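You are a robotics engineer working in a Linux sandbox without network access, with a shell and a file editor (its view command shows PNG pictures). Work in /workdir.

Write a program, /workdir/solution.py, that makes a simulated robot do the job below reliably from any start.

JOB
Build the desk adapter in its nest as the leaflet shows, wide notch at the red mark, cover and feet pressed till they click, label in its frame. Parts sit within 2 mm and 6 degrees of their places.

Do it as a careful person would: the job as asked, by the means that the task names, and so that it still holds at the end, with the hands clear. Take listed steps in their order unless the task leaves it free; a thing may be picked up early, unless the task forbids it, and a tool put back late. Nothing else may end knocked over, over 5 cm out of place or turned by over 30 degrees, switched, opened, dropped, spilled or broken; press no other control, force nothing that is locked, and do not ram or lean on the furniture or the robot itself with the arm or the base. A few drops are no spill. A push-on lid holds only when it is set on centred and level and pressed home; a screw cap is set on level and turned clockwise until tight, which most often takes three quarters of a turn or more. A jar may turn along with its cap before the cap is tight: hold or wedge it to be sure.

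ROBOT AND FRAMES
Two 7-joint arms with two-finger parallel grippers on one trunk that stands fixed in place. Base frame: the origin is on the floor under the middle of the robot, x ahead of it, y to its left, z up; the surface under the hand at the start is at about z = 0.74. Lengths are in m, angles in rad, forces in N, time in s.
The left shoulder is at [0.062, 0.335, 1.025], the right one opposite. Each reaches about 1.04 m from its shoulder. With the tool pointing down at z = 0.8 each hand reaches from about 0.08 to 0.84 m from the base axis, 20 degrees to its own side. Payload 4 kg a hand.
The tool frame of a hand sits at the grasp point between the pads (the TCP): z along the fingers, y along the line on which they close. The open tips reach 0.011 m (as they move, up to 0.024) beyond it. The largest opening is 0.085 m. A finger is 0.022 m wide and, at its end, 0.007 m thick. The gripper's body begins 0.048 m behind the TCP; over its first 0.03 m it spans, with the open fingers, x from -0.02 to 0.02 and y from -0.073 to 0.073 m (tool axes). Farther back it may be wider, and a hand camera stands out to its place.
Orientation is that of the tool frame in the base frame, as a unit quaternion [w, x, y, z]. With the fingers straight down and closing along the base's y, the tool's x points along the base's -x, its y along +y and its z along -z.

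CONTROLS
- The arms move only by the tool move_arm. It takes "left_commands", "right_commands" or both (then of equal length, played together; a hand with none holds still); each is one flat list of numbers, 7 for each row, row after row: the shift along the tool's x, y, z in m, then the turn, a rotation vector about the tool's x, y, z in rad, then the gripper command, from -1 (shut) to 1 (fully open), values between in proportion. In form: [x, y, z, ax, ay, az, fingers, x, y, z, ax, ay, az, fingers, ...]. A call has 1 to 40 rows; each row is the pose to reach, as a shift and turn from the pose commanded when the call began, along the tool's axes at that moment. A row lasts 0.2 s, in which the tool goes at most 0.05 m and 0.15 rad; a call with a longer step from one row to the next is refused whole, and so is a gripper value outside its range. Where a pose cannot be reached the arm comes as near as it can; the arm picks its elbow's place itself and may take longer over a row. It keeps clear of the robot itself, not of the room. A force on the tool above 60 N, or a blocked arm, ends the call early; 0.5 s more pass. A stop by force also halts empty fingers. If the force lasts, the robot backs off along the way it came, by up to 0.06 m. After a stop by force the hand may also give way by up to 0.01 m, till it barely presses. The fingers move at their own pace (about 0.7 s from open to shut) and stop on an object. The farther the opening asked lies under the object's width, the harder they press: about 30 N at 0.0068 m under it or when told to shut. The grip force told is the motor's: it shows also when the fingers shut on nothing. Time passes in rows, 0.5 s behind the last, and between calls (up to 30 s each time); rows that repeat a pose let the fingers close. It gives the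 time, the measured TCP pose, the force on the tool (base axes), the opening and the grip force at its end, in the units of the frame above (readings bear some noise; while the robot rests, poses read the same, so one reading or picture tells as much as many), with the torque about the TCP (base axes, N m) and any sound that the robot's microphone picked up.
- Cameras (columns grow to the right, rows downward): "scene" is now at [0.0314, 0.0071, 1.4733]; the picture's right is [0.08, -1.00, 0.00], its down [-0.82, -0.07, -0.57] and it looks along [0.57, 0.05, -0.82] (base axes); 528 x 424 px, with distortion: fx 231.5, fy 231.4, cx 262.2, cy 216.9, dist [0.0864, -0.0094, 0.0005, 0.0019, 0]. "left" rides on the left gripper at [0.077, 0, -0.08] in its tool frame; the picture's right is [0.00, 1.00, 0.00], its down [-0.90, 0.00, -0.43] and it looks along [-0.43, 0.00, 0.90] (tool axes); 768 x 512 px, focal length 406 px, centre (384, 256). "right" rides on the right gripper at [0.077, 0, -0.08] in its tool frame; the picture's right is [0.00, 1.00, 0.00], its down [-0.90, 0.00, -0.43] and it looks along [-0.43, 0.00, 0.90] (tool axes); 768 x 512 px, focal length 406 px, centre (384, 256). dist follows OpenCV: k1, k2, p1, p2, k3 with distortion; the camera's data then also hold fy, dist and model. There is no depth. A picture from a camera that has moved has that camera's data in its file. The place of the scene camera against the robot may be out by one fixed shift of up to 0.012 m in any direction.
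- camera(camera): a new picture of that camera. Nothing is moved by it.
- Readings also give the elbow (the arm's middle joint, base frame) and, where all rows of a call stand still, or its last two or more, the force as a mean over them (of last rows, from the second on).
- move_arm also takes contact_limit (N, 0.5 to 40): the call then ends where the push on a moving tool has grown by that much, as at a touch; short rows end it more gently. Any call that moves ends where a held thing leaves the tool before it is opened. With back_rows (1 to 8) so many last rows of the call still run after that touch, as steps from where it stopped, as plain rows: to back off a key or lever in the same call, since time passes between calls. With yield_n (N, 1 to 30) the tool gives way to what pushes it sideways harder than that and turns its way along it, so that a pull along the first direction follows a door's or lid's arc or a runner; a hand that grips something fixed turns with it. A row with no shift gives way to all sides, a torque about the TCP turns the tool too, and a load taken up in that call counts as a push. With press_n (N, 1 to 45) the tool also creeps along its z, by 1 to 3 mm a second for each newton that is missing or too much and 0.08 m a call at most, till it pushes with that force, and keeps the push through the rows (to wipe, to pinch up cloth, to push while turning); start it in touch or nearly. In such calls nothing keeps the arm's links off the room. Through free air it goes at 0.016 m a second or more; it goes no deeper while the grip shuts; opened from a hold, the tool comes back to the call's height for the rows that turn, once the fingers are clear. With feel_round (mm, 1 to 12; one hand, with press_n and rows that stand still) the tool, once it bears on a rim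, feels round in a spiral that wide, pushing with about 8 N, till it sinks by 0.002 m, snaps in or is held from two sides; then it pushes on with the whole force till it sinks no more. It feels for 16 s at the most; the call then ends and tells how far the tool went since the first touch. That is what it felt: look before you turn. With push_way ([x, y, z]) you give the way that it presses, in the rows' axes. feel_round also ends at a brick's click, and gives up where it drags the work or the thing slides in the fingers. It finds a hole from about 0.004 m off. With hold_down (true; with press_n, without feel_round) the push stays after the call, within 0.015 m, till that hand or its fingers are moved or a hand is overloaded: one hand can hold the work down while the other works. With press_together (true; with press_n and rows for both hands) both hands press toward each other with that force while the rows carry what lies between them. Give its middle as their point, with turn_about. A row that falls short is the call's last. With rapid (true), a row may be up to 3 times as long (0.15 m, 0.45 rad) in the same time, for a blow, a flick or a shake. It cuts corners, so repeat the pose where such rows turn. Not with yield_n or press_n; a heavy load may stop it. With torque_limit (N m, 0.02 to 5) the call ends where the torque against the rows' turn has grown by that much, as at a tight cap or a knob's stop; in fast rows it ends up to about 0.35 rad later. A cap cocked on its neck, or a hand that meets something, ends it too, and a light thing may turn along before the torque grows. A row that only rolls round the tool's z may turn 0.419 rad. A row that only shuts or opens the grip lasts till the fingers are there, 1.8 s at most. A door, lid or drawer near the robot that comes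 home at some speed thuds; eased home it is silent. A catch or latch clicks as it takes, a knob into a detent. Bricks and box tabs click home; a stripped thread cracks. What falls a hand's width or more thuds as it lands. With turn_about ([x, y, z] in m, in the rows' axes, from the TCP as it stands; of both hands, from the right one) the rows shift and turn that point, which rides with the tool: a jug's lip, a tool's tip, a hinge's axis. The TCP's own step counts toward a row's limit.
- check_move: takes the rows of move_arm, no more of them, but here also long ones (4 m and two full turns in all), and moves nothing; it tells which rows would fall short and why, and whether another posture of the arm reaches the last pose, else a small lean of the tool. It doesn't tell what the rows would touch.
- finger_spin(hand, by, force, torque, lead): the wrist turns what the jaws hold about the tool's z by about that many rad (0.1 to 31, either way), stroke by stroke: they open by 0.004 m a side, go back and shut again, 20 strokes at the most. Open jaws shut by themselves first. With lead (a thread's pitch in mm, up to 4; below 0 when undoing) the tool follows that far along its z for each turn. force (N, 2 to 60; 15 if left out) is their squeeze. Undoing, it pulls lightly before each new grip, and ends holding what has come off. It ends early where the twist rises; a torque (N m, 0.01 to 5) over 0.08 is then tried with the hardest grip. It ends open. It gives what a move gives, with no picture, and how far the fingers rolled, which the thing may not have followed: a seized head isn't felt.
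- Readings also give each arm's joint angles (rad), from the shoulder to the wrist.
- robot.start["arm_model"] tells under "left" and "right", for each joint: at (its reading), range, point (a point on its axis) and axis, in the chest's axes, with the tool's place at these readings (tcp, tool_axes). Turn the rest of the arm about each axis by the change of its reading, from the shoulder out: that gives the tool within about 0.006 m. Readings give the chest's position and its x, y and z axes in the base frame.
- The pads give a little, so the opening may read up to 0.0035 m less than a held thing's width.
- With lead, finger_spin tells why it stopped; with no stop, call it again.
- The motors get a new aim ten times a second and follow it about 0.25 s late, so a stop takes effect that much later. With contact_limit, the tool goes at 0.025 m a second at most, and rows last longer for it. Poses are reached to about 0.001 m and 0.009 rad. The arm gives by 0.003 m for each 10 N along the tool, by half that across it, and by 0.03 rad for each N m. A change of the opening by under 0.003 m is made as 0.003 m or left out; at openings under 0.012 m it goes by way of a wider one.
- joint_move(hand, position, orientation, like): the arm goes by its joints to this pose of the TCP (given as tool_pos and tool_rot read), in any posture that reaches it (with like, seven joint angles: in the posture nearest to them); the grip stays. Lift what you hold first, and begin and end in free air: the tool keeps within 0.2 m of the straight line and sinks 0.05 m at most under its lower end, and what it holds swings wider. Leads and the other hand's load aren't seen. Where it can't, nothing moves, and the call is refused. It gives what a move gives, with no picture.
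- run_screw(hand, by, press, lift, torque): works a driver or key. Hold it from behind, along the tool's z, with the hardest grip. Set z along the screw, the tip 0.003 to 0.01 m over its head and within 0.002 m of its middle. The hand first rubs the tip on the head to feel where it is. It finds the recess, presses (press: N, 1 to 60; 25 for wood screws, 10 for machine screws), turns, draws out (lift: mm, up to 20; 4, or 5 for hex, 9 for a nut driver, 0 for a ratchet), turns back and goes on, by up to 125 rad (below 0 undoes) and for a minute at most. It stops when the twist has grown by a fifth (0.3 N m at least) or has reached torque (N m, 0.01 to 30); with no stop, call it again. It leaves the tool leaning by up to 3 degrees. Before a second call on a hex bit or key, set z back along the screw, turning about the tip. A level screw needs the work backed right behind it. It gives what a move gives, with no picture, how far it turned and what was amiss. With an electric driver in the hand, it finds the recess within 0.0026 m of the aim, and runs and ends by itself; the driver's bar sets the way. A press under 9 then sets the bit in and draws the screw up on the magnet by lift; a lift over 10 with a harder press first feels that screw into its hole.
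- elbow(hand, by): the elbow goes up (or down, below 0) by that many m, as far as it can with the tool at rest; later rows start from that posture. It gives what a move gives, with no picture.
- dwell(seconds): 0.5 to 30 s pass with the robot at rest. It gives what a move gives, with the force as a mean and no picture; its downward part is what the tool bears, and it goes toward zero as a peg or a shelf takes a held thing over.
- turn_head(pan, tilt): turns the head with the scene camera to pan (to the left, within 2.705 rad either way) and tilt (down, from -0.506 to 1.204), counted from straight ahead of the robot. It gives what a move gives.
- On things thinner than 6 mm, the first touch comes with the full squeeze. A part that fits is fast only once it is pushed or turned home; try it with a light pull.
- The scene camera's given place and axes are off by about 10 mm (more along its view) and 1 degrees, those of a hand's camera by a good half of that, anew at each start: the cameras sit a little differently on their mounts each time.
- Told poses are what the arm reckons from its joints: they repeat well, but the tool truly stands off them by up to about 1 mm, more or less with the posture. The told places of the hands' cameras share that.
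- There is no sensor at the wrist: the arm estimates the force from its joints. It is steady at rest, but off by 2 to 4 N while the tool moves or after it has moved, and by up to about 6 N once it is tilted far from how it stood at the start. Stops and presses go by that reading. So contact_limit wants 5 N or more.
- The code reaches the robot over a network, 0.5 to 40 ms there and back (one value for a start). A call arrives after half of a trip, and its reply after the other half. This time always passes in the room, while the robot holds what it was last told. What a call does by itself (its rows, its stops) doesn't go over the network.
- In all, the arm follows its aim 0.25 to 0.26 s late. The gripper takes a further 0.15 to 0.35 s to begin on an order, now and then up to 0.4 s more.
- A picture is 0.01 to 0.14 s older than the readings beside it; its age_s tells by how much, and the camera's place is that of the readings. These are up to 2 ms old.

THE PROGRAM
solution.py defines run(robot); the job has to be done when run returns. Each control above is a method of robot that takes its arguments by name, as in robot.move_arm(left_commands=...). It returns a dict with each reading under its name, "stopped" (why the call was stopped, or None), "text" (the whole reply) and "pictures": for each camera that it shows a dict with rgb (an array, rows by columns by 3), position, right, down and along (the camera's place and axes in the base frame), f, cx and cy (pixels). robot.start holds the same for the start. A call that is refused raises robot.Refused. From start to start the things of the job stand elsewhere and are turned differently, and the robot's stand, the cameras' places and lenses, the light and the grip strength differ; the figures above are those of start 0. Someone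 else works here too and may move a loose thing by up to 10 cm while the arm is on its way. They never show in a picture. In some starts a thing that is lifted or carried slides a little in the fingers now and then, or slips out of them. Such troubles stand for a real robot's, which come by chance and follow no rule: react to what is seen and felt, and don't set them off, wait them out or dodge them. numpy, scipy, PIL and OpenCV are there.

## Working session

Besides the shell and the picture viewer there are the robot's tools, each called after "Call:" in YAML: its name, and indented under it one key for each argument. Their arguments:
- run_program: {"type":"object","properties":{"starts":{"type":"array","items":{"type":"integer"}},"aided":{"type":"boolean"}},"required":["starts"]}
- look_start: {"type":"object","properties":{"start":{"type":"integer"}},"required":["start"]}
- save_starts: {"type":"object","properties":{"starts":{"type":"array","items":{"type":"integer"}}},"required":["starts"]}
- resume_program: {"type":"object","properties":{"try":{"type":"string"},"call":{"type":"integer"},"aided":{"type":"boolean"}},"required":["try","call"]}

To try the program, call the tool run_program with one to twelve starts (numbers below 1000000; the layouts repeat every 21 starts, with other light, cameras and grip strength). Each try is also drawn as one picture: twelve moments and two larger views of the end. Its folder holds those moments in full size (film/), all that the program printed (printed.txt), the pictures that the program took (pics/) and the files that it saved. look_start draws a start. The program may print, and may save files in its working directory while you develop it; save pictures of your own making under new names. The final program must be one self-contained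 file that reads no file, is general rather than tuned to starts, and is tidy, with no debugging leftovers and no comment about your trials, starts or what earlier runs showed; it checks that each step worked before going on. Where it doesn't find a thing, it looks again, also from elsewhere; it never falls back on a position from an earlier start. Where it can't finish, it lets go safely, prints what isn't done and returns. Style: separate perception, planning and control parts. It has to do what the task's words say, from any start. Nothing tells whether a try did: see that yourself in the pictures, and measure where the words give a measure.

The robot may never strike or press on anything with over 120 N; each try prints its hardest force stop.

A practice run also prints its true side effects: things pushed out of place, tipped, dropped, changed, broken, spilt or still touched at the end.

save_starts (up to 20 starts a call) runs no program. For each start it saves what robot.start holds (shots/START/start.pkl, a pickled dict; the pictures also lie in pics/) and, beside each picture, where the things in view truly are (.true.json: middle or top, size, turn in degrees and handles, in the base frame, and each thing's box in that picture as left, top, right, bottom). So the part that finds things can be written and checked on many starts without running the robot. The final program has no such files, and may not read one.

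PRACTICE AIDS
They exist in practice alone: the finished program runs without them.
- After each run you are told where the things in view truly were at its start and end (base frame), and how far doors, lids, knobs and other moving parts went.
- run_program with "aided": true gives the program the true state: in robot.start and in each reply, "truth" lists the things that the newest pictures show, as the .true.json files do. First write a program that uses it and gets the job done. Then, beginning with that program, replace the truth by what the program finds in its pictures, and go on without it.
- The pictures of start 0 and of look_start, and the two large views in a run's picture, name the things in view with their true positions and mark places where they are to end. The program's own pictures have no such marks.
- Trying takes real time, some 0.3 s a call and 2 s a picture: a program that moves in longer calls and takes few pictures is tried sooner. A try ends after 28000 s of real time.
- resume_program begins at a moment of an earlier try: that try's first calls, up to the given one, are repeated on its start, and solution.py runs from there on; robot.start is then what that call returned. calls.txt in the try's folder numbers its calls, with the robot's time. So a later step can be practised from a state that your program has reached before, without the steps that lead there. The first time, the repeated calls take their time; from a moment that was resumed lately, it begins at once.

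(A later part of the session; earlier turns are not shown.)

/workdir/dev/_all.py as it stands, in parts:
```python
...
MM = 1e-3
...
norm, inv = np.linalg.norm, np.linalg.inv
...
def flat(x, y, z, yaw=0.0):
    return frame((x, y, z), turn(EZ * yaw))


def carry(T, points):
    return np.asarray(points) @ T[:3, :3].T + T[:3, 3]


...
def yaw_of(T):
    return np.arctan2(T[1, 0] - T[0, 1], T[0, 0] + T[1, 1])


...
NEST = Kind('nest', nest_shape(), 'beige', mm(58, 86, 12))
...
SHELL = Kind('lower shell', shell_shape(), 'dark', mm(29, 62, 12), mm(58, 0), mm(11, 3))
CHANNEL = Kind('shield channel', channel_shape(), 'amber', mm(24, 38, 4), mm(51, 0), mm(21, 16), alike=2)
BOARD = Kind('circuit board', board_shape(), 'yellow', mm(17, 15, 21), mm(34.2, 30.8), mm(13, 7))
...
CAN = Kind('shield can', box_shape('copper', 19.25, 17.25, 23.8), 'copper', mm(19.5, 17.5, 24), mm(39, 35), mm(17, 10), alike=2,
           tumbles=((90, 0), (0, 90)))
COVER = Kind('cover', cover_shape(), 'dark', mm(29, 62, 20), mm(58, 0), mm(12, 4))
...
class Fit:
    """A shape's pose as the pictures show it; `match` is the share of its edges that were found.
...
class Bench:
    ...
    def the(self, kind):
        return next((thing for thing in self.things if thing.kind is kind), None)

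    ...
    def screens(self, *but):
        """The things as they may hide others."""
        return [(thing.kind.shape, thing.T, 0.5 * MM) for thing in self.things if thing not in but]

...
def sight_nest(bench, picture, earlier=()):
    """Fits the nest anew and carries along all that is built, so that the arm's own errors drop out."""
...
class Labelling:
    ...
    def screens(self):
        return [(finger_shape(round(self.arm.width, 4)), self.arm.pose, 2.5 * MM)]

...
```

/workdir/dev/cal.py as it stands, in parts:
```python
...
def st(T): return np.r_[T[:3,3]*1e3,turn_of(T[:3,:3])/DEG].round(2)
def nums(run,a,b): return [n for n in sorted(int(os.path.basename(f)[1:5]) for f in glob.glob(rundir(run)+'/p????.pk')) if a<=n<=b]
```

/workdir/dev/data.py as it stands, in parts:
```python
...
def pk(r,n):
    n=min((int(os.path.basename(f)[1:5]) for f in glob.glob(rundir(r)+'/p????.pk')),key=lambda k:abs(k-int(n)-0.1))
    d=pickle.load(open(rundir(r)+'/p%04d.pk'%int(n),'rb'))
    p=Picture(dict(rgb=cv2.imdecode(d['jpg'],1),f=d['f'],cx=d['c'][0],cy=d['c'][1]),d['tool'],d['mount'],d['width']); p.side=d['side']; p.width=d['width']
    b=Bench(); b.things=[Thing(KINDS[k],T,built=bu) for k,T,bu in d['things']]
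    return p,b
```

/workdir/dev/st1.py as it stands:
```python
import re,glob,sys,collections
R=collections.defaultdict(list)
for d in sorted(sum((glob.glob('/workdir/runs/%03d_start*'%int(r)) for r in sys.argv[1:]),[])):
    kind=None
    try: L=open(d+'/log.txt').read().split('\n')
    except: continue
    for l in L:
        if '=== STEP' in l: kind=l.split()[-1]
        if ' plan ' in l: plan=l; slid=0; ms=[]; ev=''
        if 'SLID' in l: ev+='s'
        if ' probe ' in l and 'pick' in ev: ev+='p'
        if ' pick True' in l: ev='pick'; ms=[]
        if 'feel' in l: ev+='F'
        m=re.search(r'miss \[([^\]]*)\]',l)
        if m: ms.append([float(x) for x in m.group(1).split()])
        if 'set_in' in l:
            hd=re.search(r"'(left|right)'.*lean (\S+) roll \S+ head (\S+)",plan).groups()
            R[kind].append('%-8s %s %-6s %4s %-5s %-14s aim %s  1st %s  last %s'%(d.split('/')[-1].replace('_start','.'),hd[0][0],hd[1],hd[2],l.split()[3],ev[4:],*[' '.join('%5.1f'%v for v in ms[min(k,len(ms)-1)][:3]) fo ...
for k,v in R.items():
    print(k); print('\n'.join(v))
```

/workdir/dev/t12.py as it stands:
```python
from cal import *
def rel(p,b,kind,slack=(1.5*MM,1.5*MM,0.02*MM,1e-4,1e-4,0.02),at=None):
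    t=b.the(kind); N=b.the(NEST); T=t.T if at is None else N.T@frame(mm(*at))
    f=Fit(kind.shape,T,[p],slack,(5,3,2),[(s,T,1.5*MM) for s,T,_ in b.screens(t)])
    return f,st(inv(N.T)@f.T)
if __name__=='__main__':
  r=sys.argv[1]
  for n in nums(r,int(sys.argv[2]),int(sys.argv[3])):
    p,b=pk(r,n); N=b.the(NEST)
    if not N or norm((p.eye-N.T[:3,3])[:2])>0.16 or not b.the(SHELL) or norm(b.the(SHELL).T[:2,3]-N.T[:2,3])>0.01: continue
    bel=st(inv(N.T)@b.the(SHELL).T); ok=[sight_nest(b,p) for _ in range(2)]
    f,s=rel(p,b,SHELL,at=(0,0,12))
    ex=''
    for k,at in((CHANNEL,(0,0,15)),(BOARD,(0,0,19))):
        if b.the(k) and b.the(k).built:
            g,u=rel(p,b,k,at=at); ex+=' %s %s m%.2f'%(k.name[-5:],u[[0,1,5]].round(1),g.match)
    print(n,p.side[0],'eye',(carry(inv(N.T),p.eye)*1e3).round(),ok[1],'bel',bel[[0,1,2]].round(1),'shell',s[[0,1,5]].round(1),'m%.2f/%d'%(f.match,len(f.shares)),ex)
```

```bash
cd /workdir/dev; python st1.py 25 17; python t12.py 25.4 25 260
```

```text
shell
017.0    l 0/-0      0 True  p              aim  -0.2   0.3  17.5  1st  -0.1   0.3  -0.3  last  -0.1   0.3  -0.3
017.1    r -0/0      0 True  p              aim  -0.3  -0.3  17.0  1st  -0.0   0.2  -0.5  last  -0.0   0.2  -0.5
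017.10   r 0/0       0 True  p              aim   0.1   0.2  17.4  1st   0.3   0.4  -0.5  last   0.3   0.4  -0.5
017.14   l 0/-0      0 True  p              aim   0.2   0.5  17.2  1st   0.1   0.4  -0.4  last   0.1   0.4  -0.4
017.2    l 0/-0      0 True  p              aim   0.1  -0.6  17.0  1st   0.3   0.3  -0.6  last   0.3   0.3  -0.6
017.3    l 54/54    -0 True  sp             aim   0.6   0.2  16.9  1st   0.2   0.6  -0.1  last   0.2   0.6  -0.1
025.1    r -0/0      0 True  p              aim  -0.1   0.6  17.8  1st  -0.4   0.1  -0.5  last  -0.4   0.1  -0.5
025.11   l -0/0      0 True  p              aim  -0.3   0.1  16.3  1st   0.3   0.3  -0.5  last   0.3   0.3  -0.5
025.17   r 8/8      -0 True  p              aim   0.6  -0.9  17.1  1st   0.3   0.5  -0.4  last   0.3   0.5  -0.4
025.20   l -0/0      0 True  p              aim   0.6   0.5  17.6  1st   0.1  -0.2  -0.4  last   0.1  -0.2  -0.4
025.3    r 8/8      -0 True  p              aim   0.1  -0.8  17.3  1st   0.2   0.4  -0.3  last   0.2   0.4  -0.3
025.4    r -0/0     -0 True  sp             aim   0.2   0.6  18.2  1st   0.3   0.4  -0.5  last   0.3   0.4  -0.5
channel
017.0    r -0/0      0 True  pp             aim   0.9   0.3  22.0  1st  -0.2   0.6   4.1  last   0.3  -0.7  -0.0
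017.1    r 0/0      -0 True  p              aim  -0.0   0.6  22.6  1st  -0.2  -0.1  -0.4  last  -0.2  -0.1  -0.4
017.10   r -0/0      0 True  ps             aim  -0.4   0.4  21.4  1st  -0.4   0.0   0.7  last  -0.4   0.0   0.7
017.14   l 38/38    -0 True  p              aim   0.2  -0.1  20.8  1st   0.3   0.2   0.0  last   0.3   0.2   0.0
017.2    l 0/0       0 True  p              aim  -0.1  -0.3  21.9  1st   0.1  -0.1  -0.0  last   0.1  -0.1  -0.0
017.3    l 15/15    -0 True  p              aim   0.1   0.1  21.8  1st  -0.0  -0.0  -0.5  last  -0.0  -0.0  -0.5
025.1    r 0/0      -0 True  ppsF           aim  -0.1   0.2  22.8  1st  -0.4   0.7   3.0  last   0.7  -2.5  -1.0
025.11   l -0/0      0 True  ppsF           aim  -0.3   0.3  22.4  1st  -0.2   0.5   3.6  last   0.5  -2.1  -1.1
025.17   r 8/8       0 True  p              aim   0.8  -0.2  21.6  1st   0.2   0.2  -0.8  last   0.2   0.2  -0.8
025.20   r -0/0      0 False pspFsFs        aim   0.5   0.1  22.4  1st  -0.4   1.9   2.8  last  -1.1   0.5   1.6
025.20   l 0/0       1 False ps             aim   0.5   0.3  22.3  1st   0.5   1.3   2.5  last   0.2   1.3   2.9
025.20   l 0/0       1 True  ppF            aim  -0.3  -0.9  22.0  1st   0.6   0.9  14.6  last   0.3  -2.5  -1.5
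025.3    l 15/15    -0 True  p              aim   0.1   0.3  21.8  1st   0.5   0.2  -0.5  last   0.5   0.2  -0.5
025.4    l -0/0      0 True  ppF            aim   0.4   0.2  22.2  1st   0.5   1.3   3.9  last   0.5  -2.1  -0.3
board
017.0    l -0/-0   -90 True  ps             aim  -0.3  -0.1  27.5  1st   0.4   0.2   0.4  last   0.4   0.2   0.4
017.1    r 0/-0    -90 True  ppppspppF      aim   0.1  -0.2  26.9  1st   0.5   0.7   4.8  last   1.2  -2.2  -1.0
017.1    r -0/-0   -90 True  pppppppF       aim   0.2  -0.4  27.9  1st  -1.2  -0.1  20.6  last   1.9  -3.6  -0.3
017.1    r -0/-0   -90 True  pp             aim  -1.0   1.5  28.1  1st   0.1   1.6   7.3  last   0.5  -2.2   0.6
017.1    r -0/-0   -90 True  pppppppFs      aim   0.2   0.6  28.1  1st  -0.1   1.3   6.7  last   0.7  -2.0  -0.1
017.1    r -0/-0   -90 False pppppppFs      aim  -0.1  -0.4  27.8  1st  -0.3   1.2   7.6  last   0.6  -3.0   2.0
017.1    r 0/-0    -90 True  pppppppFs      aim  -0.2   0.1  27.5  1st  -0.2  -0.2   4.7  last   0.4  -3.5  -0.2
017.1    r -1/-0   -90 True  pppppppFs      aim   0.2   0.3  27.9  1st  -0.8   1.5  20.7  last   1.3  -3.9  -0.2
017.1    r -0/-0   -90 True  pppppppF       aim  -1.5   1.1  26.3  1st  -1.1   0.7  20.8  last   2.3  -5.1  -0.7
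017.1    r -0/-0   -90 True  pppppppFs      aim  -0.7   0.4  26.8  1st  -1.5   0.7  20.2  last   0.9  -3.8  -0.1
017.1    r -0/-0   -90 True  pppppppF       aim  -0.7   0.4  27.4  1st  -0.9   0.2  20.9  last   1.3  -5.1  -0.9
017.1    r -0/-0   -90 False pppppppF       aim  -1.2   1.8  26.4  1st  -1.2   1.3  20.5  last  -2.1  -1.0   2.4
017.1    r -0/-0   -90 True  pps            aim  -0.2   0.7  29.0  1st   0.1   0.6   5.2  last  -1.2  -1.6   0.3
017.10   r 0/-0    -90 True  p              aim   0.2   1.0  28.0  1st  -0.5   0.1   0.4  last  -0.5   0.1   0.4
017.14   l 0/-0    -90 True  ps             aim   0.1  -0.2  27.8  1st   0.1   0.2  -0.3  last   0.1   0.2  -0.3
017.2    r -0/-0   -90 True  p              aim  -0.2   0.5  27.4  1st   0.1   0.7   0.3  last   0.1   0.7   0.3
017.3    l 0/-0    -90 step, ppp            aim 121.3 -89.8  66.1  1st 120.6 -89.4  66.1  last 113.9 -85.8  70.5
017.3    l 0/-0    -90 1811, ppp            aim 121.3 -89.8  66.1  1st 120.6 -89.4  66.1  last 113.9 -85.8  70.5
025.1    r 0/-0    -90 True  ppFs           aim   0.3   0.5  27.9  1st   0.1   1.2   4.7  last  -0.8   0.7  -0.4
025.11   l -0/-0   -90 True  ppsF           aim   0.4   0.2  27.5  1st  -0.3   0.4  20.4  last   0.5  -1.5  -0.6
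025.11   l -0/-0   -90 True  ppF            aim  -0.2   0.3  27.9  1st  -0.2   0.8   4.5  last   0.1  -2.0  -0.6
025.17   l 0/-0     90 True  p              aim   0.2   0.1  27.8  1st   0.1   0.5  -0.0  last   0.1   0.5  -0.0
025.20   r 0/0     -90 True  ppFsF          aim   0.9   0.1  27.6  1st   0.6   1.0  20.3  last  -0.5   0.5  -1.1
025.3    l 0/-0    -90 True  ps             aim   0.8   0.1  28.0  1st   0.5   0.4  -0.1  last   0.5   0.4  -0.1
025.4    l -0/0    -90 True  ppFs           aim  -0.6  -0.3  28.0  1st  -0.4   0.6  20.4  last   0.3  -1.2  -0.1
block
017.0    r -8/-8     0 True  p              aim  -0.6   0.2  22.3  1st   0.0  -1.2  -0.5  last   0.0  -1.2  -0.5
017.10   l -0/0      0 True  p              aim  -0.2  -0.3  22.2  1st   0.3  -0.4  -0.1  last   0.3  -0.4  -0.1
017.14   l -0/0     -0 True  p              aim  -0.1   0.2  22.6  1st   0.2  -0.7  -0.6  last   0.2  -0.7  -0.6
017.2    r 0/0    -180 True  p              aim   0.1  -0.6  21.5  1st  -0.1   0.7  -0.7  last  -0.1   0.7  -0.7
025.1    r -0/0     -0 True  p              aim  -0.9  -0.0  21.8  1st   0.1   0.1  -0.5  last   0.1   0.1  -0.5
025.11   r -0/0      0 True  p              aim  -0.6   0.3  22.4  1st  -0.0  -0.6  -0.5  last  -0.0  -0.6  -0.5
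025.17   r -0/0      0 True  p              aim  -0.1  -0.4  22.3  1st  -0.1   0.1  -0.3  last  -0.1   0.1  -0.3
025.20   r 0/0       1 True  p              aim  -0.1  -0.4  21.9  1st  -0.2  -0.8  -0.9  last  -0.2  -0.8  -0.9
025.3    r 15/15     0 True  p              aim  -0.8   1.0  22.6  1st  -0.1  -0.3  -0.6  last  -0.1  -0.3  -0.6
025.4    l -8/-8     0 True  p              aim  -0.0   0.3  22.1  1st  -0.1  -0.4  -0.4  last  -0.1  -0.4  -0.4
inlet
017.0    l -8/-8    -0 True  p              aim   0.0   0.2  21.8  1st   0.1   0.2   0.4  last   0.1   0.2   0.4
017.10   r 0/0       0 True  p              aim   0.1   0.0  22.3  1st  -0.1   0.4   0.2  last  -0.1   0.4   0.2
017.14   l 0/0      -0 True  p              aim  -0.3   0.1  21.8  1st  -0.3   0.2  -0.3  last  -0.3   0.2  -0.3
017.2    l -8/-8    -0 True  p              aim   0.4  -0.2  21.8  1st   0.4  -0.2   0.2  last   0.4  -0.2   0.2
025.1    r 8/8      -0 True  p              aim   0.4   0.3  22.7  1st  -0.1   0.5  -0.2  last  -0.1   0.5  -0.2
025.11   l 8/8       0 True  p              aim  -0.1   0.4  22.9  1st   0.3   0.3  -0.5  last   0.3   0.3  -0.5
025.17   l 9/8       0 True  p              aim  -0.1   0.2  21.1  1st   0.4   0.9  -0.2  last   0.4   0.9  -0.2
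025.20   r 0/0       1 True  p              aim   0.8   0.1  22.5  1st   0.1  -0.3  -0.7  last   0.1  -0.3  -0.7
025.3    l 15/15    -0 True  p              aim  -0.2   0.0  21.9  1st  -0.0   0.1  -0.3  last  -0.0   0.1  -0.3
025.4    r 8/8       0 True  p              aim   0.3  -0.7  21.8  1st  -0.1  -0.1  -0.2  last  -0.1  -0.1  -0.2
pad
017.0    l 0/-0    -90 True  pp             aim  -0.1   0.1   9.2  1st  -0.0  -0.1   1.0  last   0.3  -0.2   0.0
017.10   l 0/-0    -90 True  p              aim   0.4   0.1   9.2  1st  -0.3   0.2   0.5  last  -0.3   0.2   0.5
017.14   l 0/-0    -90 True  p              aim   0.2  -0.2   8.7  1st  -0.5   0.1   0.1  last  -0.5   0.1   0.1
017.2    l 0/-0    -90 True  pp             aim  -0.1   0.2   8.7  1st   0.4   0.2   2.0  last  -0.2  -0.4  -0.0
017.2    l 7/8     -90 True  pp             aim  -0.4   0.0   8.8  1st  -0.2   0.3   1.4  last   0.3   0.1   0.0
025.1    l 8/8     -90 False pppp           aim   0.6  -0.3   9.3  1st   0.0   0.1   3.5  last   0.4   0.5   3.3
025.1    r -0/0    -90 True  p              aim   0.3   0.2   9.4  1st   0.2   0.5   1.1  last   0.2   0.5   1.1
025.11   l 0/-0    -90 False ppppp          aim   0.3   0.1   9.0  1st  -0.4   0.8   2.8  last  -0.1   0.2   2.8
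025.11   l -15/-15  -90 True  pp             aim   0.2   0.0   8.7  1st   0.4   0.0   1.7  last   0.2   0.0  -0.1
025.17   l 0/-0    -90 False p              aim  -0.3  -0.0   9.1  1st   0.1   0.6   1.7  last  -1.1   0.6   0.1
025.20   l 8/8     -90 False ppppp          aim   0.5   0.3   9.4  1st  -0.0   0.6   3.2  last   0.2   0.5   3.3
025.20   l -0/-0   -90 True  ppp            aim  -0.1   0.2   9.4  1st   0.1   0.2  -1.6  last  -0.2  -0.2   0.1
025.4    l -0/-0   -91 False ppppp          aim  -0.4   0.2   8.8  1st   0.0  -0.1   2.7  last   0.2  -0.0   2.8
025.4    l 15/15    89 True  p              aim  -0.1   0.5   8.7  1st  -0.3   0.4   0.8  last  -0.3   0.4   0.8
can
017.0    r 0/0     -90 True  p              aim   0.3  -0.0  29.5  1st  -0.5   0.1   0.5  last  -0.5   0.1   0.5
017.10   r 0/-0    -90 True  p              aim  -0.0  -0.4  29.3  1st   0.1   0.3   0.5  last   0.1   0.3   0.5
017.14   l 0/0     -90 True  p              aim  -0.3  -0.1  29.6  1st  -0.3   0.6   0.3  last  -0.3   0.6   0.3
017.2    l 0/-0    -90 True  p              aim  -0.5  -0.5  29.4  1st  -0.1   0.8   0.7  last  -0.1   0.8   0.7
025.1    r 8/8      90 True  p              aim   0.1  -0.2  29.0  1st  -0.2  -0.2   0.6  last  -0.2  -0.2   0.6
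025.11   l 8/8      90 True  pp             aim   0.3   0.3  29.4  1st  -0.0  -0.4  19.3  last  -0.2   0.5   0.5
025.20   r 0/0     -90 True  p              aim  -0.1   0.1  29.1  1st   0.5  -0.1   0.6  last   0.5  -0.1   0.6
025.4    r 0/-0    -91 True  sp             aim  -0.7   0.6  30.1  1st  -0.4  -0.2   1.0  last  -0.4  -0.2   1.0
cover
017.0    l -0/0     -0 True  psp            aim   0.4   0.1  22.5  1st   0.5   0.1   7.4  last   0.5  -0.7   1.6
017.10   r -0/0      0 True  ppp            aim   0.5  -0.0  22.4  1st  -0.7  -0.5   7.4  last  -0.3  -0.0   1.1
017.14   l -0/0     -0 True  pspspsppsps    aim  -0.4   0.8  21.9  1st  -0.2   0.2   4.4  last  -0.5  -2.2   2.0
017.2    l -0/0      0 True  pspppppspFs    aim   0.2   0.4  22.0  1st   0.2  -0.2   4.9  last   1.0  -0.3   1.0
025.1    l -8/-8   180 True  psps           aim  -0.4   0.3  22.1  1st   0.3   0.6   7.6  last   0.5   0.0   1.4
025.11   l -0/0     -0 False pspsFsF        aim   0.0   0.3  21.9  1st   0.5  -0.1   7.9  last  -0.9  -1.4   4.3
025.11   l 0/0       0 False ppFsF          aim  -0.2  -0.2  21.8  1st   0.1   1.0   9.2  last  -1.7   1.1   4.6
025.11   l 0/0       0 True  ppF            aim   0.6   0.1  22.4  1st   0.6   1.1   9.2  last  -0.9  -1.6  -0.4
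025.20   l -0/0      1 True  p              aim   0.5  -0.1  22.8  1st   0.4   0.2   1.1  last   0.4   0.2   1.1
025.4    l 0/0       0 True  pp             aim   0.3  -0.2  21.7  1st   0.1   1.0   9.1  last  -0.1  -0.0   1.3
foot
017.0    l -0/0      0 True  p              aim  -0.5  -0.3  10.6  1st   0.1   1.0   2.0  last   0.1   1.0   2.0
017.0    l 0/-0     -0 True  sp             aim  -0.1   0.1  11.9  1st   0.1   0.8   2.8  last   0.1   0.8   2.8
017.0    l -0/-0     0 True  p              aim   0.1  -0.6  10.6  1st  -0.4   0.9   1.6  last  -0.4   0.9   1.6
017.0    l 0/0       0 True  p              aim  -0.2   0.7  10.7  1st   0.0   1.4   1.8  last   0.0   1.4   1.8
017.10   r 26/-10 -112 True  p              aim  -0.6   0.3  10.7  1st   0.1  -0.2   1.4  last   0.1  -0.2   1.4
017.10   l 0/0       0 True  p              aim  -1.9  -0.0  10.0  1st   0.4   0.7   2.1  last   0.4   0.7   2.1
017.10   l -0/0     -0 True  p              aim   0.6   0.3  10.3  1st   0.5   0.7   1.9  last   0.5   0.7   1.9
017.10   l 21/-20   45 True  p              aim  -0.2  -0.1  11.7  1st  -0.2   1.3   3.0  last  -0.2   1.3   3.0
017.14   l -0/0      0 True  p              aim   0.1  -0.5  10.2  1st  -0.1   0.2   1.2  last  -0.1   0.2   1.2
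017.14   l -0/0     -0 True  p              aim  -0.5   0.9  11.1  1st  -0.1   0.5   1.9  last  -0.1   0.5   1.9
017.14   l -0/0      0 True  p              aim  -0.7  -1.1  10.3  1st   0.2   0.3   1.3  last   0.2   0.3   1.3
017.14   l 0/0       0 True  p              aim  -0.3   0.0  11.0  1st   0.3   0.4   1.7  last   0.3   0.4   1.7
017.2    l 0/0       0 True  p              aim   0.2   0.0  11.0  1st   0.1   0.6   1.5  last   0.1   0.6   1.5
017.2    l 0/0       0 True  p              aim  -0.5   0.2  11.2  1st  -0.1   0.5   2.0  last  -0.1   0.5   2.0
017.2    l -0/0      1 True  pppp           aim  -0.8  -0.2  11.4  1st  -0.6   0.1   5.3  last  -0.3  -2.2   2.4
017.2    l 22/-20    0 True  p              aim   0.2   0.9  11.2  1st   0.2   1.2   2.0  last   0.2   1.2   2.0
025.1    r 15/15   -22 True  pF             aim   0.3  -1.1   9.4  1st  -0.7   0.2   2.8  last  -0.7   0.2   2.8
025.1    l 15/15   -45 True  p              aim  -0.3  -0.0   9.4  1st   0.5  -0.3   2.0  last   0.5  -0.3   2.0
025.1    r 15/15    -0 True  p              aim  -0.3   0.2  10.4  1st  -0.5  -0.7   0.6  last  -0.5  -0.7   0.6
025.1    l 15/15   -68 True  p              aim  -0.3   0.4   9.8  1st  -0.0   0.3   1.9  last  -0.0   0.3   1.9
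025.11   l 0/0       0 True  p              aim  -0.4  -0.5  10.8  1st  -0.2  -0.3   0.2  last  -0.2  -0.3   0.2
025.11   l -0/0      0 True  p              aim  -0.7  -0.5   9.6  1st   0.4  -0.3   0.2  last   0.4  -0.3   0.2
025.11   l 8/8    -157 True  p              aim  -0.1  -0.4  10.3  1st  -0.4  -0.4   0.3  last  -0.4  -0.4   0.3
025.11   l 22/-20  -22 True  p              aim  -0.0   0.2   9.7  1st   0.4   0.8   1.9  last   0.4   0.8   1.9
025.20   r -0/0      0 True  pF             aim   0.2  -0.0  10.2  1st  -0.1  -0.5  -0.0  last  -0.1  -0.5  -0.0
025.20   l 0/0       1 True  p              aim   0.4   0.4   9.5  1st   0.5  -0.4   0.1  last   0.5  -0.4   0.1
025.20   l 0/0       1 True  sp             aim   0.4   0.4   9.9  1st   0.4   0.6   0.3  last   0.4   0.6   0.3
025.20   r 22/-20  -22 True  p              aim   0.1  -0.2  10.1  1st   0.1  -0.1   0.9  last   0.1  -0.1   0.9
025.4    l 0/0      -0 True  p              aim  -1.5   0.1   9.8  1st  -0.0  -0.1   0.3  last  -0.0  -0.1   0.3
025.4    l 8/8    -135 True  p              aim   0.1   0.7   9.4  1st  -0.3   0.4   0.2  last  -0.3   0.4   0.2
025.4    l 0/0      -0 True  p              aim  -0.0   0.9  10.0  1st   0.1  -0.2   0.3  last   0.1  -0.2   0.3
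025.4    l 22/-20   22 True  pF             aim   0.4  -0.0  10.7  1st  -0.5   1.1   2.1  last  -0.5   1.1   2.1
25 r eye [  6.  78. 133.] True bel [ 0.2 -0.4 35.7] shell [-1.3 -1.2  0.2] m0.12/992 
27 r eye [  6.  81. 132.] True bel [ 0.1 -0.  29.5] shell [ 1.7 -0.2  0.1] m0.16/991 
29 r eye [  6.  80. 113.] True bel [ 0.1  0.6 11.7] shell [0.3 0.7 0.1] m0.59/830 
33 r eye [  6.  80. 161.] True bel [ 0.3  0.4 11.5] shell [0.4 0.4 0.1] m0.77/991 
35 r eye [  35. -144.  167.] True bel [ 0.4  0.2 11.6] shell [-0.  0. -0.] m0.00/0 
38 l eye [  71. -115.  173.] True bel [ 0.4  0.2 11.6] shell [ 0. -0. -0.] m0.00/0 
42 l eye [  70. -115.  122.] False bel [ 0.4  0.2 11.6] shell [0. 0. 0.] m0.00/0 
45 l eye [  1.  83. 166.] True bel [ 0.4  0.2 11.6] shell [0.4 0.4 0.1] m0.60/398 
47 l eye [  1.  82. 159.] True bel [ 0.4  0.2 11.6] shell [0.4 0.4 0.1] m0.61/447 
49 l eye [  1.  82. 141.] True bel [ 0.4  0.2 11.6] shell [0.4 0.5 0. ] m0.71/526 
51 l eye [  1.  82. 143.] True bel [ 0.4  0.2 11.6] shell [0.1 0.4 0.3] m0.70/489 
53 l eye [  1.  82. 144.] True bel [ 0.4  0.2 11.6] shell [0.2 0.4 0.2] m0.67/494 
55 l eye [  2.  82. 141.] True bel [ 0.4  0.2 11.6] shell [0.3 0.6 0.1] m0.68/526 
57 l eye [  2.  79. 136.] True bel [ 0.4  0.2 11.6] shell [ 0.6 -0.6  0. ] m0.63/600 
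61 l eye [  2.  80. 186.] True bel [ 0.4  0.2 11.6] shell [ 0.6 -0.6 -0. ] m0.77/667 
63 l eye [ 90.   0. 178.] True bel [ 0.4  0.2 11.6] shell [ 0.7 -0.6  0. ] m0.74/632 
65 l eye [-98. -20. 180.] True bel [ 0.4  0.2 11.6] shell [0.4 0.  0.4] m0.89/13  annel [-0. -0.  0.] m0.00
67 l eye [-66. -62. 168.] True bel [ 0.4  0.2 11.6] shell [ 0.  0. -0.] m0.00/0  annel [ 0.  0. -0.] m0.00
71 l eye [-66. -62. 117.] True bel [ 0.4  0.2 11.6] shell [-0. -0.  0.] m0.00/0  annel [ 0. -0.  0.] m0.00
74 l eye [ 82.   1. 171.] True bel [ 0.4  0.2 11.6] shell [ 0.6 -0.6  0. ] m0.74/368  annel [ 0.7 -1.  -0.4] m0.89
76 l eye [ 81.   0. 164.] True bel [ 0.4  0.2 11.6] shell [ 0.6 -0.6  0. ] m0.75/375  annel [ 0.7 -1.2 -0.5] m0.87
78 l eye [ 81.   1. 157.] True bel [ 0.4  0.2 11.6] shell [ 0.6 -0.5  0. ] m0.76/382  annel [ 0.5 -0.7 -0.4] m0.90
80 l eye [ 80.   0. 160.] True bel [ 0.4  0.2 11.6] shell [ 0.6 -0.5 -0. ] m0.76/380  annel [ 0.6 -0.9 -0.4] m0.91
82 l eye [ 81.   1. 159.] True bel [ 0.4  0.2 11.6] shell [ 0.6 -0.5  0. ] m0.77/375  annel [ 0.7 -0.8 -0.4] m0.93
84 l eye [ 82.   1. 141.] True bel [ 0.4  0.2 11.6] shell [ 0.6 -0.5 -0. ] m0.78/416  annel [ 0.6 -0.9 -0.4] m0.91
86 l eye [ 84.  -3. 135.] True bel [ 0.4  0.2 11.6] shell [ 0.6 -0.5 -0. ] m0.73/425  annel [ 0.9 -1.1 -0.2] m0.84
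90 l eye [ 84.  -2. 185.] True bel [ 0.4  0.2 11.6] shell [ 0.6  0.2 -0. ] m0.82/525  annel [ 0.7 -0.3 -0.1] m0.91
92 l eye [ 84. 105. 179.] True bel [ 0.4  0.2 11.6] shell [0.6 0.1 0. ] m0.88/297  annel [ 0.7 -1.  -0.2] m0.84 board [ 1.2  0.3 -0.9] m0.74
94 l eye [ 42.  35. 165.] True bel [ 0.4  0.2 11.6] shell [ 0.6  0.  -0.1] m0.72/264  annel [ 1.1 -0.7 -0.2] m0.77 board [-0.3  0.5 -0.8] m0.64
98 l eye [ 41.  34. 116.] True bel [ 0.4  0.2 11.6] shell [ 0.6 -0.  -0.1] m0.67/261  annel [ 0.2 -0.5  0.4] m0.73 board [-0.9  0.4 -0.9] m0.54
102 l eye [  2.  44. 161.] True bel [ 0.4  0.2 11.6] shell [ 0.6  0.6 -0. ] m0.91/148  annel [ 1.  -0.4 -0. ] m0.81 board [ 1.   0.3 -0.8] m0.71
104 l eye [  1.  44. 153.] True bel [ 0.4  0.2 11.6] shell [0.6 0.6 0. ] m0.92/124  annel [ 1.  -0.5 -0. ] m0.80 board [ 1.   0.3 -0.8] m0.68
106 l eye [  1.  43. 131.] True bel [ 0.4  0.2 11.6] shell [ 0.5  1.1 -0. ] m0.75/54  annel [ 1.  -0.3 -0. ] m0.68 board [ 1.   0.8 -0.8] m0.60
110 l eye [  1.  43. 180.] True bel [ 0.4  0.2 11.6] shell [ 0.7  0.9 -0. ] m0.89/174  annel [ 1.  -0.1 -0. ] m0.82 board [ 1.   0.6 -0.7] m0.68
122 r eye [  6. 112. 170.] True bel [ 0.4  0.2 11.6] shell [0.7 0.6 0. ] m0.71/238  annel [ 0.2  0.1 -0.5] m0.53 board [ 1.1  0.9 -0.8] m0.68
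124 r eye [  6. 116. 162.] True bel [ 0.4  0.2 11.6] shell [0.8 0.5 0.2] m0.69/191  annel [-0.8 -0.7  1.5] m0.00 board [ 1.2  0.9 -1. ] m0.69
126 r eye [  6. 116. 140.] True bel [ 0.4  0.2 11.6] shell [ 0.6  0.2 -0.1] m0.72/67  annel [ 0. -0. -0.] m0.00 board [ 1.2  0.7 -1.1] m0.77
130 r eye [  5. 117. 187.] True bel [ 0.4  0.2 11.6] shell [0.5 0.4 0. ] m0.81/309  annel [ 0.9 -1.3 -0.1] m0.83 board [ 1.   0.4 -1. ] m0.73
142 l eye [ 81.   0. 163.] True bel [ 0.4  0.2 11.6] shell [ 0.5  0.4 -0.1] m0.74/308  annel [ 0.6 -0.1 -0.2] m0.93 board [ 1.2  0.3 -1. ] m0.65
144 l eye [ 81.  -2. 155.] True bel [ 0.4  0.2 11.6] shell [ 0.5  0.3 -0.1] m0.75/286  annel [ 0.6 -0.1 -0.2] m0.93 board [ 1.1  0.4 -0.8] m0.63
146 l eye [ 81.  -2. 148.] True bel [ 0.4  0.2 11.6] shell [ 0.6  0.5 -0.1] m0.70/285  annel [ 0.8 -0.  -0.2] m0.90 board [ 1.5  0.7 -1. ] m0.67
148 l eye [ 81.  -2. 152.] True bel [ 0.4  0.2 11.6] shell [ 0.6  0.5 -0. ] m0.72/291  annel [ 0.7 -0.  -0.2] m0.91 board [ 1.2  0.6 -0.7] m0.66
150 l eye [ 81.  -2. 151.] True bel [ 0.4  0.2 11.6] shell [ 0.6  0.5 -0.1] m0.73/291  annel [ 0.7  0.  -0.2] m0.91 board [ 1.3  0.7 -0.8] m0.65
152 l eye [ 81.  -2. 149.] True bel [ 0.4  0.2 11.6] shell [ 0.6  0.5 -0.1] m0.73/290  annel [ 0.6  0.  -0.2] m0.93 board [ 1.1  0.8 -0.7] m0.62
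154 l eye [ 81.  -2. 152.] True bel [ 0.4  0.2 11.6] shell [ 0.6  0.6 -0. ] m0.74/293  annel [ 0.6  0.1 -0.2] m0.92 board [ 1.1  0.8 -0.8] m0.64
156 l eye [ 81.  -3. 152.] True bel [ 0.4  0.2 11.6] shell [ 0.6  0.6 -0.1] m0.73/294  annel [ 0.6  0.1 -0.2] m0.92 board [ 1.2  0.8 -1. ] m0.65
158 l eye [ 81.  -2. 149.] True bel [ 0.4  0.2 11.6] shell [ 0.6  0.5 -0.1] m0.72/287  annel [ 0.7  0.  -0.2] m0.91 board [ 1.2  0.2 -0.8] m0.65
160 l eye [ 81.  -2. 152.] True bel [ 0.4  0.2 11.6] shell [ 0.6  0.5 -0.1] m0.72/292  annel [ 0.7  0.1 -0.2] m0.92 board [ 1.2  0.2 -0.8] m0.62
162 l eye [ 81.  -2. 152.] True bel [ 0.4  0.2 11.6] shell [ 0.6  0.5 -0.1] m0.74/291  annel [ 0.7  0.1 -0.2] m0.92 board [ 1.2  0.2 -0.8] m0.63
164 l eye [ 82.  -2. 148.] True bel [ 0.4  0.2 11.6] shell [ 0.7  0.6 -0.1] m0.72/287  annel [ 0.8  0.1 -0.2] m0.91 board [ 1.5  0.7 -0.8] m0.68
166 l eye [ 81.  -2. 152.] True bel [ 0.4  0.2 11.6] shell [ 0.6  0.6 -0. ] m0.72/294  annel [ 0.7  0.1 -0.2] m0.92 board [ 1.6  0.7 -1.1] m0.65
168 l eye [ 80.  -2. 152.] True bel [ 0.4  0.2 11.6] shell [ 0.6  0.6 -0. ] m0.73/295  annel [ 0.7  0.1 -0.2] m0.91 board [ 1.3  0.7 -0.7] m0.65
170 l eye [ 81.  -2. 149.] True bel [ 0.4  0.2 11.6] shell [ 0.7  0.6 -0. ] m0.70/289  annel [ 0.8  0.1 -0.2] m0.93 board [ 1.6  0.8 -0.8] m0.67
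174 l eye [100. -59. 140.] True bel [ 0.4  0.2 11.6] shell [ 0.4  0.9 -0. ] m0.84/50  annel [ 0.  0. -0.] m0.00 board [ 0.  0. -0.] m0.00
180 l eye [100. -85. 172.] True bel [ 0.4  0.2 11.6] shell [ 0.5  0.9 -0. ] m0.71/98  annel [-0.  0.  0.] m0.00 board [0. 0. 0.] m0.00
182 l eye [  49. -137.  180.] True bel [ 0.4  0.2 11.6] shell [0.4 0.6 0. ] m0.63/130  annel [ 0.5  0.2 -0. ] m0.92 board [0.6 0.6 0.3] m0.80
186 l eye [  48. -139.  129.] True bel [ 0.4  0.2 11.6] shell [ 0.5  0.8 -0. ] m0.60/35  annel [ 0.  0. -0.] m0.00 board [-0. -0. -0.] m0.00
189 l eye [-49.   2. 185.] True bel [ 0.4  0.2 11.6] shell [ 0.6  0.6 -0. ] m0.82/389  annel [ 1.1  0.1 -0.1] m0.84 board [ 1.2  0.8 -0.8] m0.62
191 l eye [-49.   0. 177.] True bel [ 0.4  0.2 11.6] shell [ 0.6  0.6 -0. ] m0.83/382  annel [ 1.1  0.  -0.1] m0.81 board [ 1.   0.8 -0.6] m0.61
193 l eye [-49.   0. 169.] True bel [ 0.4  0.2 11.6] shell [ 0.6  0.6 -0. ] m0.81/371  annel [ 1.1  0.2 -0. ] m0.82 board [ 1.1  0.9 -0.8] m0.65
197 l eye [-49.   1. 217.] True bel [ 0.4  0.2 11.6] shell [ 0.6  0.6 -0. ] m0.84/396  annel [ 1.1  0.2 -0.1] m0.82 board [ 1.3  0.8 -0.5] m0.70
211 r eye [ 81.  -8. 167.] True bel [ 0.4  0.2 11.6] shell [ 0.6  0.6 -0. ] m0.66/304  annel [ 0.7  0.2 -0.2] m0.81 board [ 1.6  0.8 -0.6] m0.61
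213 r eye [ 81.  -7. 161.] True bel [ 0.4  0.2 11.6] shell [ 0.6  0.6 -0. ] m0.66/294  annel [ 0.7  0.1 -0.3] m0.81 board [ 1.5  0.8 -0.5] m0.61
215 r eye [ 81.  -7. 132.] True bel [ 0.4  0.2 11.6] shell [ 0.6  0.6 -0. ] m0.67/251  annel [ 0.6  0.2 -0.4] m0.80 board [ 1.4  0.6 -1. ] m0.67
219 r eye [ 82.  -7. 179.] True bel [ 0.4  0.2 11.6] shell [ 0.6  0.5 -0. ] m0.72/322  annel [ 0.6  0.1 -0.2] m0.84 board [ 1.   0.5 -0.9] m0.55
222 l eye [  -9. -134.  178.] True bel [ 0.4  0.2 11.6] shell [ 1.1  0.6 -0.4] m0.65/102  annel [ 1.  -0.5 -0. ] m0.74 board [0.4 0.2 0.1] m0.84
236 l eye [  0.  82. 168.] True bel [ 0.4  0.2 11.6] shell [ 0.6  0.5 -0.1] m0.74/39  annel [-0.  0.  0.] m0.00 board [-0.  0.  0.] m0.00
238 l eye [  2.  82. 160.] True bel [ 0.4  0.2 11.6] shell [ 0.6  0.4 -0. ] m0.84/40  annel [ 0. -0. -0.] m0.00 board [-0. -0. -0.] m0.00
240 l eye [  0.  83. 148.] True bel [ 0.4  0.2 11.6] shell [ 0.   0.5 -0.3] m0.99/17  annel [-0.  0.  0.] m0.00 board [-0. -0.  0.] m0.00
242 l eye [  0.  82. 150.] True bel [ 0.4  0.2 11.6] shell [ 0.  -0.6 -0.1] m0.00/17  annel [-0. -0. -0.] m0.00 board [ 0. -0. -0.] m0.00
244 l eye [  2.  82. 151.] True bel [ 0.4  0.2 11.6] shell [ 0.2  0.4 -0.1] m0.93/41  annel [-0. -0.  0.] m0.00 board [-0.  0.  0.] m0.00
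246 l eye [  2.  82. 140.] True bel [ 0.4  0.2 11.6] shell [ 0.   0.6 -0.1] m1.00/17  annel [ 0.  0. -0.] m0.00 board [-0.  0. -0.] m0.00
251 l eye [  1.  82. 170.] True bel [ 0.4  0.2 11.6] shell [-0.   0.5  0.2] m0.99/17  annel [-0.  0. -0.] m0.00 board [-0. -0. -0.] m0.00
```

```bash
cd /workdir/dev; cat > t13.py <<'E'
from cal import *
import collections
from multiprocessing import Pool
AT={SHELL:12,CHANNEL:15,BOARD:19,CAN:20.6,COVER:30}
def one(r):
  out=[]; last=None
  for n in nums(r,20,900):
    p,b=pk(r,n); N=b.the(NEST)
    if not N or norm((p.eye-N.T[:3,3])[:2])>0.13 or p.width<0.08: continue
    if not b.the(SHELL) or norm(b.the(SHELL).T[:2,3]-N.T[:2,3])>0.01: continue
    if not all([sight_nest(b,p) for _ in range(3)]): continue
    e=carry(inv(N.T),p.eye)*1e3
    out.append(('nest',r,n,e,np.r_[0,0,(N.T[2,3]-.74)*1e3,0,0,0],1,0))
    for k,z in AT.items():
        t=b.the(k)
        if not t or norm(t.T[:2,3]-N.T[:2,3])>0.005: continue
        T=N.T@flat(0,0,z*MM,np.pi*(abs(yaw_of(inv(N.T)@t.T))>2))
        f=Fit(k.shape,T,[p],(1.5*MM,1.5*MM,1.5*MM,1e-4,1e-4,0.02),(5,3,2,2),[(s,T,1.0*MM) for s,T,_ in b.screens(t)])
        if f.match>.55 and len(f.shares)>150 and f.spread[2]<0.15*MM: out.append((k.name,r,n,e,st(inv(N.T)@f.T)-[0,0,z,0,0,0],f.match,len(f.shares)))
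  return out
if __name__=='__main__':
    R=sum(Pool(2).map(one,sys.argv[1:]),[]); G=collections.defaultdict(list)
    for k,r,n,e,s,m,c in R: G[k,'y+' if e[1]>abs(e[0]) else 'y-' if -e[1]>abs(e[0]) else 'x'].append(s[2])
    for k,v in sorted(G.items()): print(k,len(v),'z %.2f +- %.2f'%(np.median(v),np.std(v)))
E
time python t13.py 25.1 25.3 25.4 25.11 25.17 25.20 17.0 17.2 17.10 17.14; cat cal.py; grep -h -A12 '"name": "shield channel"' /workdir/shots/0/pics/000_scene.true.json | tr -d ' \n'
```

```text
('circuit board', 'x') 30 z -0.18 +- 0.27
('circuit board', 'y+') 24 z -0.40 +- 0.36
('circuit board', 'y-') 9 z -0.35 +- 0.31
('cover', 'x') 18 z -0.56 +- 0.47
('cover', 'y+') 33 z -0.72 +- 0.17
('cover', 'y-') 8 z -0.84 +- 0.30
('lower shell', 'x') 38 z -0.52 +- 0.15
('lower shell', 'y+') 44 z -0.60 +- 0.15
('lower shell', 'y-') 12 z -0.50 +- 0.20
('nest', 'x') 68 z 0.12 +- 0.69
('nest', 'y+') 97 z 0.44 +- 0.52
('nest', 'y-') 47 z 0.38 +- 1.10
('shield can', 'x') 7 z 0.53 +- 0.31
('shield channel', 'x') 38 z -0.74 +- 0.29
('shield channel', 'y+') 34 z -0.68 +- 0.24
('shield channel', 'y-') 9 z -0.57 +- 0.14
from data import *
def ortho(T):
    u,_,vt=np.linalg.svd(T[:3,:3]); return frame(T[:3,3],u@vt)
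def nestpics(run,ns):
    """pictures moved into the nest's frame, with screens in that frame"""
    out=[]
    for n in ns:
        p,b=pk(run,n); N=b.the(NEST)
        for t in b.things: t.T=ortho(t.T)
        for _ in range(2): sight_nest(b,p)
        X=inv(N.T); p.pose=X@p.pose; p.tool=X@p.tool
        for t in b.things: t.T=X@t.T
        p.b=b; p.n=n; out.append(p)
    return out
def scr(p,kind): return [(t.kind.shape,t.T,0.0007) for t in p.b.things if not(t.kind is kind) and t.kind is not NEST and norm(t.T[:2,3])<0.1]+[(NEST.shape,np.eye(4),0.0005)]
def pfit(make,par,free,views,iters=(4,3,2,2),slack=(2e-3,2e-3,2e-3,.02,.02,.03),psig=1.0,verbose=True):
    """views: list of groups [T,[(picture,others)],slack]; shared params"""
    par=dict(par); p0=dict(par); G=len(views); K=len(free); T0=[v[0].copy() for v in views]
    for reach in iters:
        sh=make(**par); shs=[make(**{**par,k:par[k]+1e-3}) for k in free]; rows=[]; owner=[]
        for g,v in enumerate(views):
            T=v[0]; f=Fit.__new__(Fit); f.T=T
            for p,o in v[1]:
                A,off,st,idx=f.measure(sh,p,reach,o,frame(T[:3,3]))
                _,pts,uv,nm=p.edges(sh,T,o); eye=carry(inv(T),p.eye)
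                B=np.zeros((len(A),6*G+K)); B[:,6*g:6*g+6]=A
                for j,s2 in enumerate(shs):
                    B[:,6*G+j]=((p.project(carry(T,s2.seen_from(eye)[0][idx]))-uv)*nm).sum(1)/1e-3
                rows.append((B,off,st)); owner+=[g]*len(A)
        A,off,st=(np.concatenate(x) for x in zip(*rows))
        sig=np.r_[np.concatenate([v[2] if len(v)>2 else slack for v in views]),[psig]*K]; S=np.diag(1/sig**2)
        cur=np.r_[np.concatenate([step_between(frame(v[0][:3,3]),v[0]@inv(t0)@frame(v[0][:3,3])) for v,t0 in zip(views,T0)]),[par[k]-p0[k] for k in free]]
        step,H,sh_=settle(A,off,st,reach,S,-S@cur)
        for g,v in enumerate(views):
            pv=frame(v[0][:3,3]); s=step[6*g:6*g+6]; v[0]=pv@frame(s[:3],turn(s[3:]))@inv(pv)@v[0]
        for j,k in enumerate(free): par[k]+=step[6*G+j]
    sd=np.sqrt(np.diag(np.linalg.inv(H)))[6*G:]; owner=np.array(owner)
    if verbose: print({k:(round(float(par[k]),2),round(float(s),2)) for k,s in zip(free,sd)},'match',np.array([sh_[owner==g].mean() for g in range(G)]).round(2))
    return par
def st(T): return np.r_[T[:3,3]*1e3,turn_of(T[:3,:3])/DEG].round(2)
def nums(run,a,b): return [n for n in sorted(int(os.path.basename(f)[1:5]) for f in glob.glob(rundir(run)+'/p????.pk')) if a<=n<=b]
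{"time_s":0.0,"things":[{"name":"lowershell","centre":[0.424,-0.122,0.749],"size":[0.058,0.124,0.018],"yaw":119.0,"tilt":0,"foot_top_z":[0.74,0.758],"box":[293,230,326,267]},{"name":"shieldchannel","centre":[0.697,-0.167,0.752],"size":[0.051,0.076,0.024],"yaw":-123.0,"tilt":0,"foot_top_z":[0.74,0.764],"box":[307,180,329,200]},{"name":"finishedcircuitboard","centre":[0.403,-0.001,0.75],"size":[0.047,0.084,0.021],"yaw":62.0,"tilt":0,"foot_top_z":[0.74,0.761],"box":[261,239,286,264]},{"name":"greyinlet","centre":[0.737,0.03,0.752],"size":[0.024,0.017,0.024],"yaw":7.0,"tilt":0,"foot_top_z":[0.74,0.764],"box":[269,177,273,184]},{"name":"orangeoutputblock","centre":[0.737,-0.069,0.752],"size":[0.016,0.017,0.024],"yaw":153.0,"tilt":0,"foot_top_z":[0.74,0.764],"box":[292,178,297,185]},{"name":"bluethermalpad","centre":[0.706,0.192,0.759],"size":[0.024,0.024,0.003],"yaw":-88.0,"tilt":0,"foot_top_z":[0.758,0.761],"box":[230,180,236,184]},{"name":"coppershieldcan","centre":[0.538,-0.197,0.752],"size":[0.039,0.035,0.024],"yaw":22.0,"tilt":0,"foot_top_z":[0.74,0.764],"box":[321,215,336,229]},{"name":"ratinglabel","centre":[0.529,0.361,0.816],"size":[0.034,0.056,0.0],"yaw":-88.0,"tilt":0,"foot_top_z":[0.815,0.816],"box":[170,198,183,211]},{"name":"deskadaptercover","centre":[0.416,0.137,0.75],"size":[0.058,0.124,0.02],"yaw":26.0,"tilt":0,"foot_top_z":[0.74,0.76],"box":[216,232,254,258]},{"name":"rubberfoot","centre":[0.584,0.256,0.746],"size":[0.013,0.013,0.012],"yaw":-26.0,"tilt":0,"foot_top_z":[0.74,0.752]},{"name":"rubberfoot","centre":[0.602,-0.015,0.746],"size":[0.013,0.013,0.012],"yaw":26.0,"tilt":0,"foot_top_z":[0.74,0.752]},{"name":"rubberfoot","centre":[0.503,0.225,0.746],"size":[0.013,0.013,0.012],"yaw":-3.0,"tilt":0,"foot_top_z":[0.74,0.752]},{"name":"rubberfoot","centre":[0.721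,0.37,0.746],"size":[0.013,0.013,0.012],"yaw":-37.0,"tilt":0,"foot_top_z":[0.74,0.752]},{"name":"labelfeeder","centre":[0.584,0.362,0.777],"size":[0.12,0.118,0.075],"yaw":-88.0,"tilt":0,"foot_top_z":[0.74,0.815],"box":[161,181,204,215]},{"name":"browncapacitor","centre":[0.596,0.521,0.764],"size":[0.022,0.022,0.035],"yaw":-90.0,"tilt":0,"foot_top_z":[0.746,0.781],"box":[141,192,150,200]},{"name":"mainsinlet","centre":[0.532,0.508,0.758],"size":[0.024,0.016,0.023],"yaw":-90.0,"tilt":0,"foot_top_z":[0.746,0.769],"box":[138,207,147,213]}]}
real	0m30.294s
user	0m45.279s
sys	0m2.786s
```

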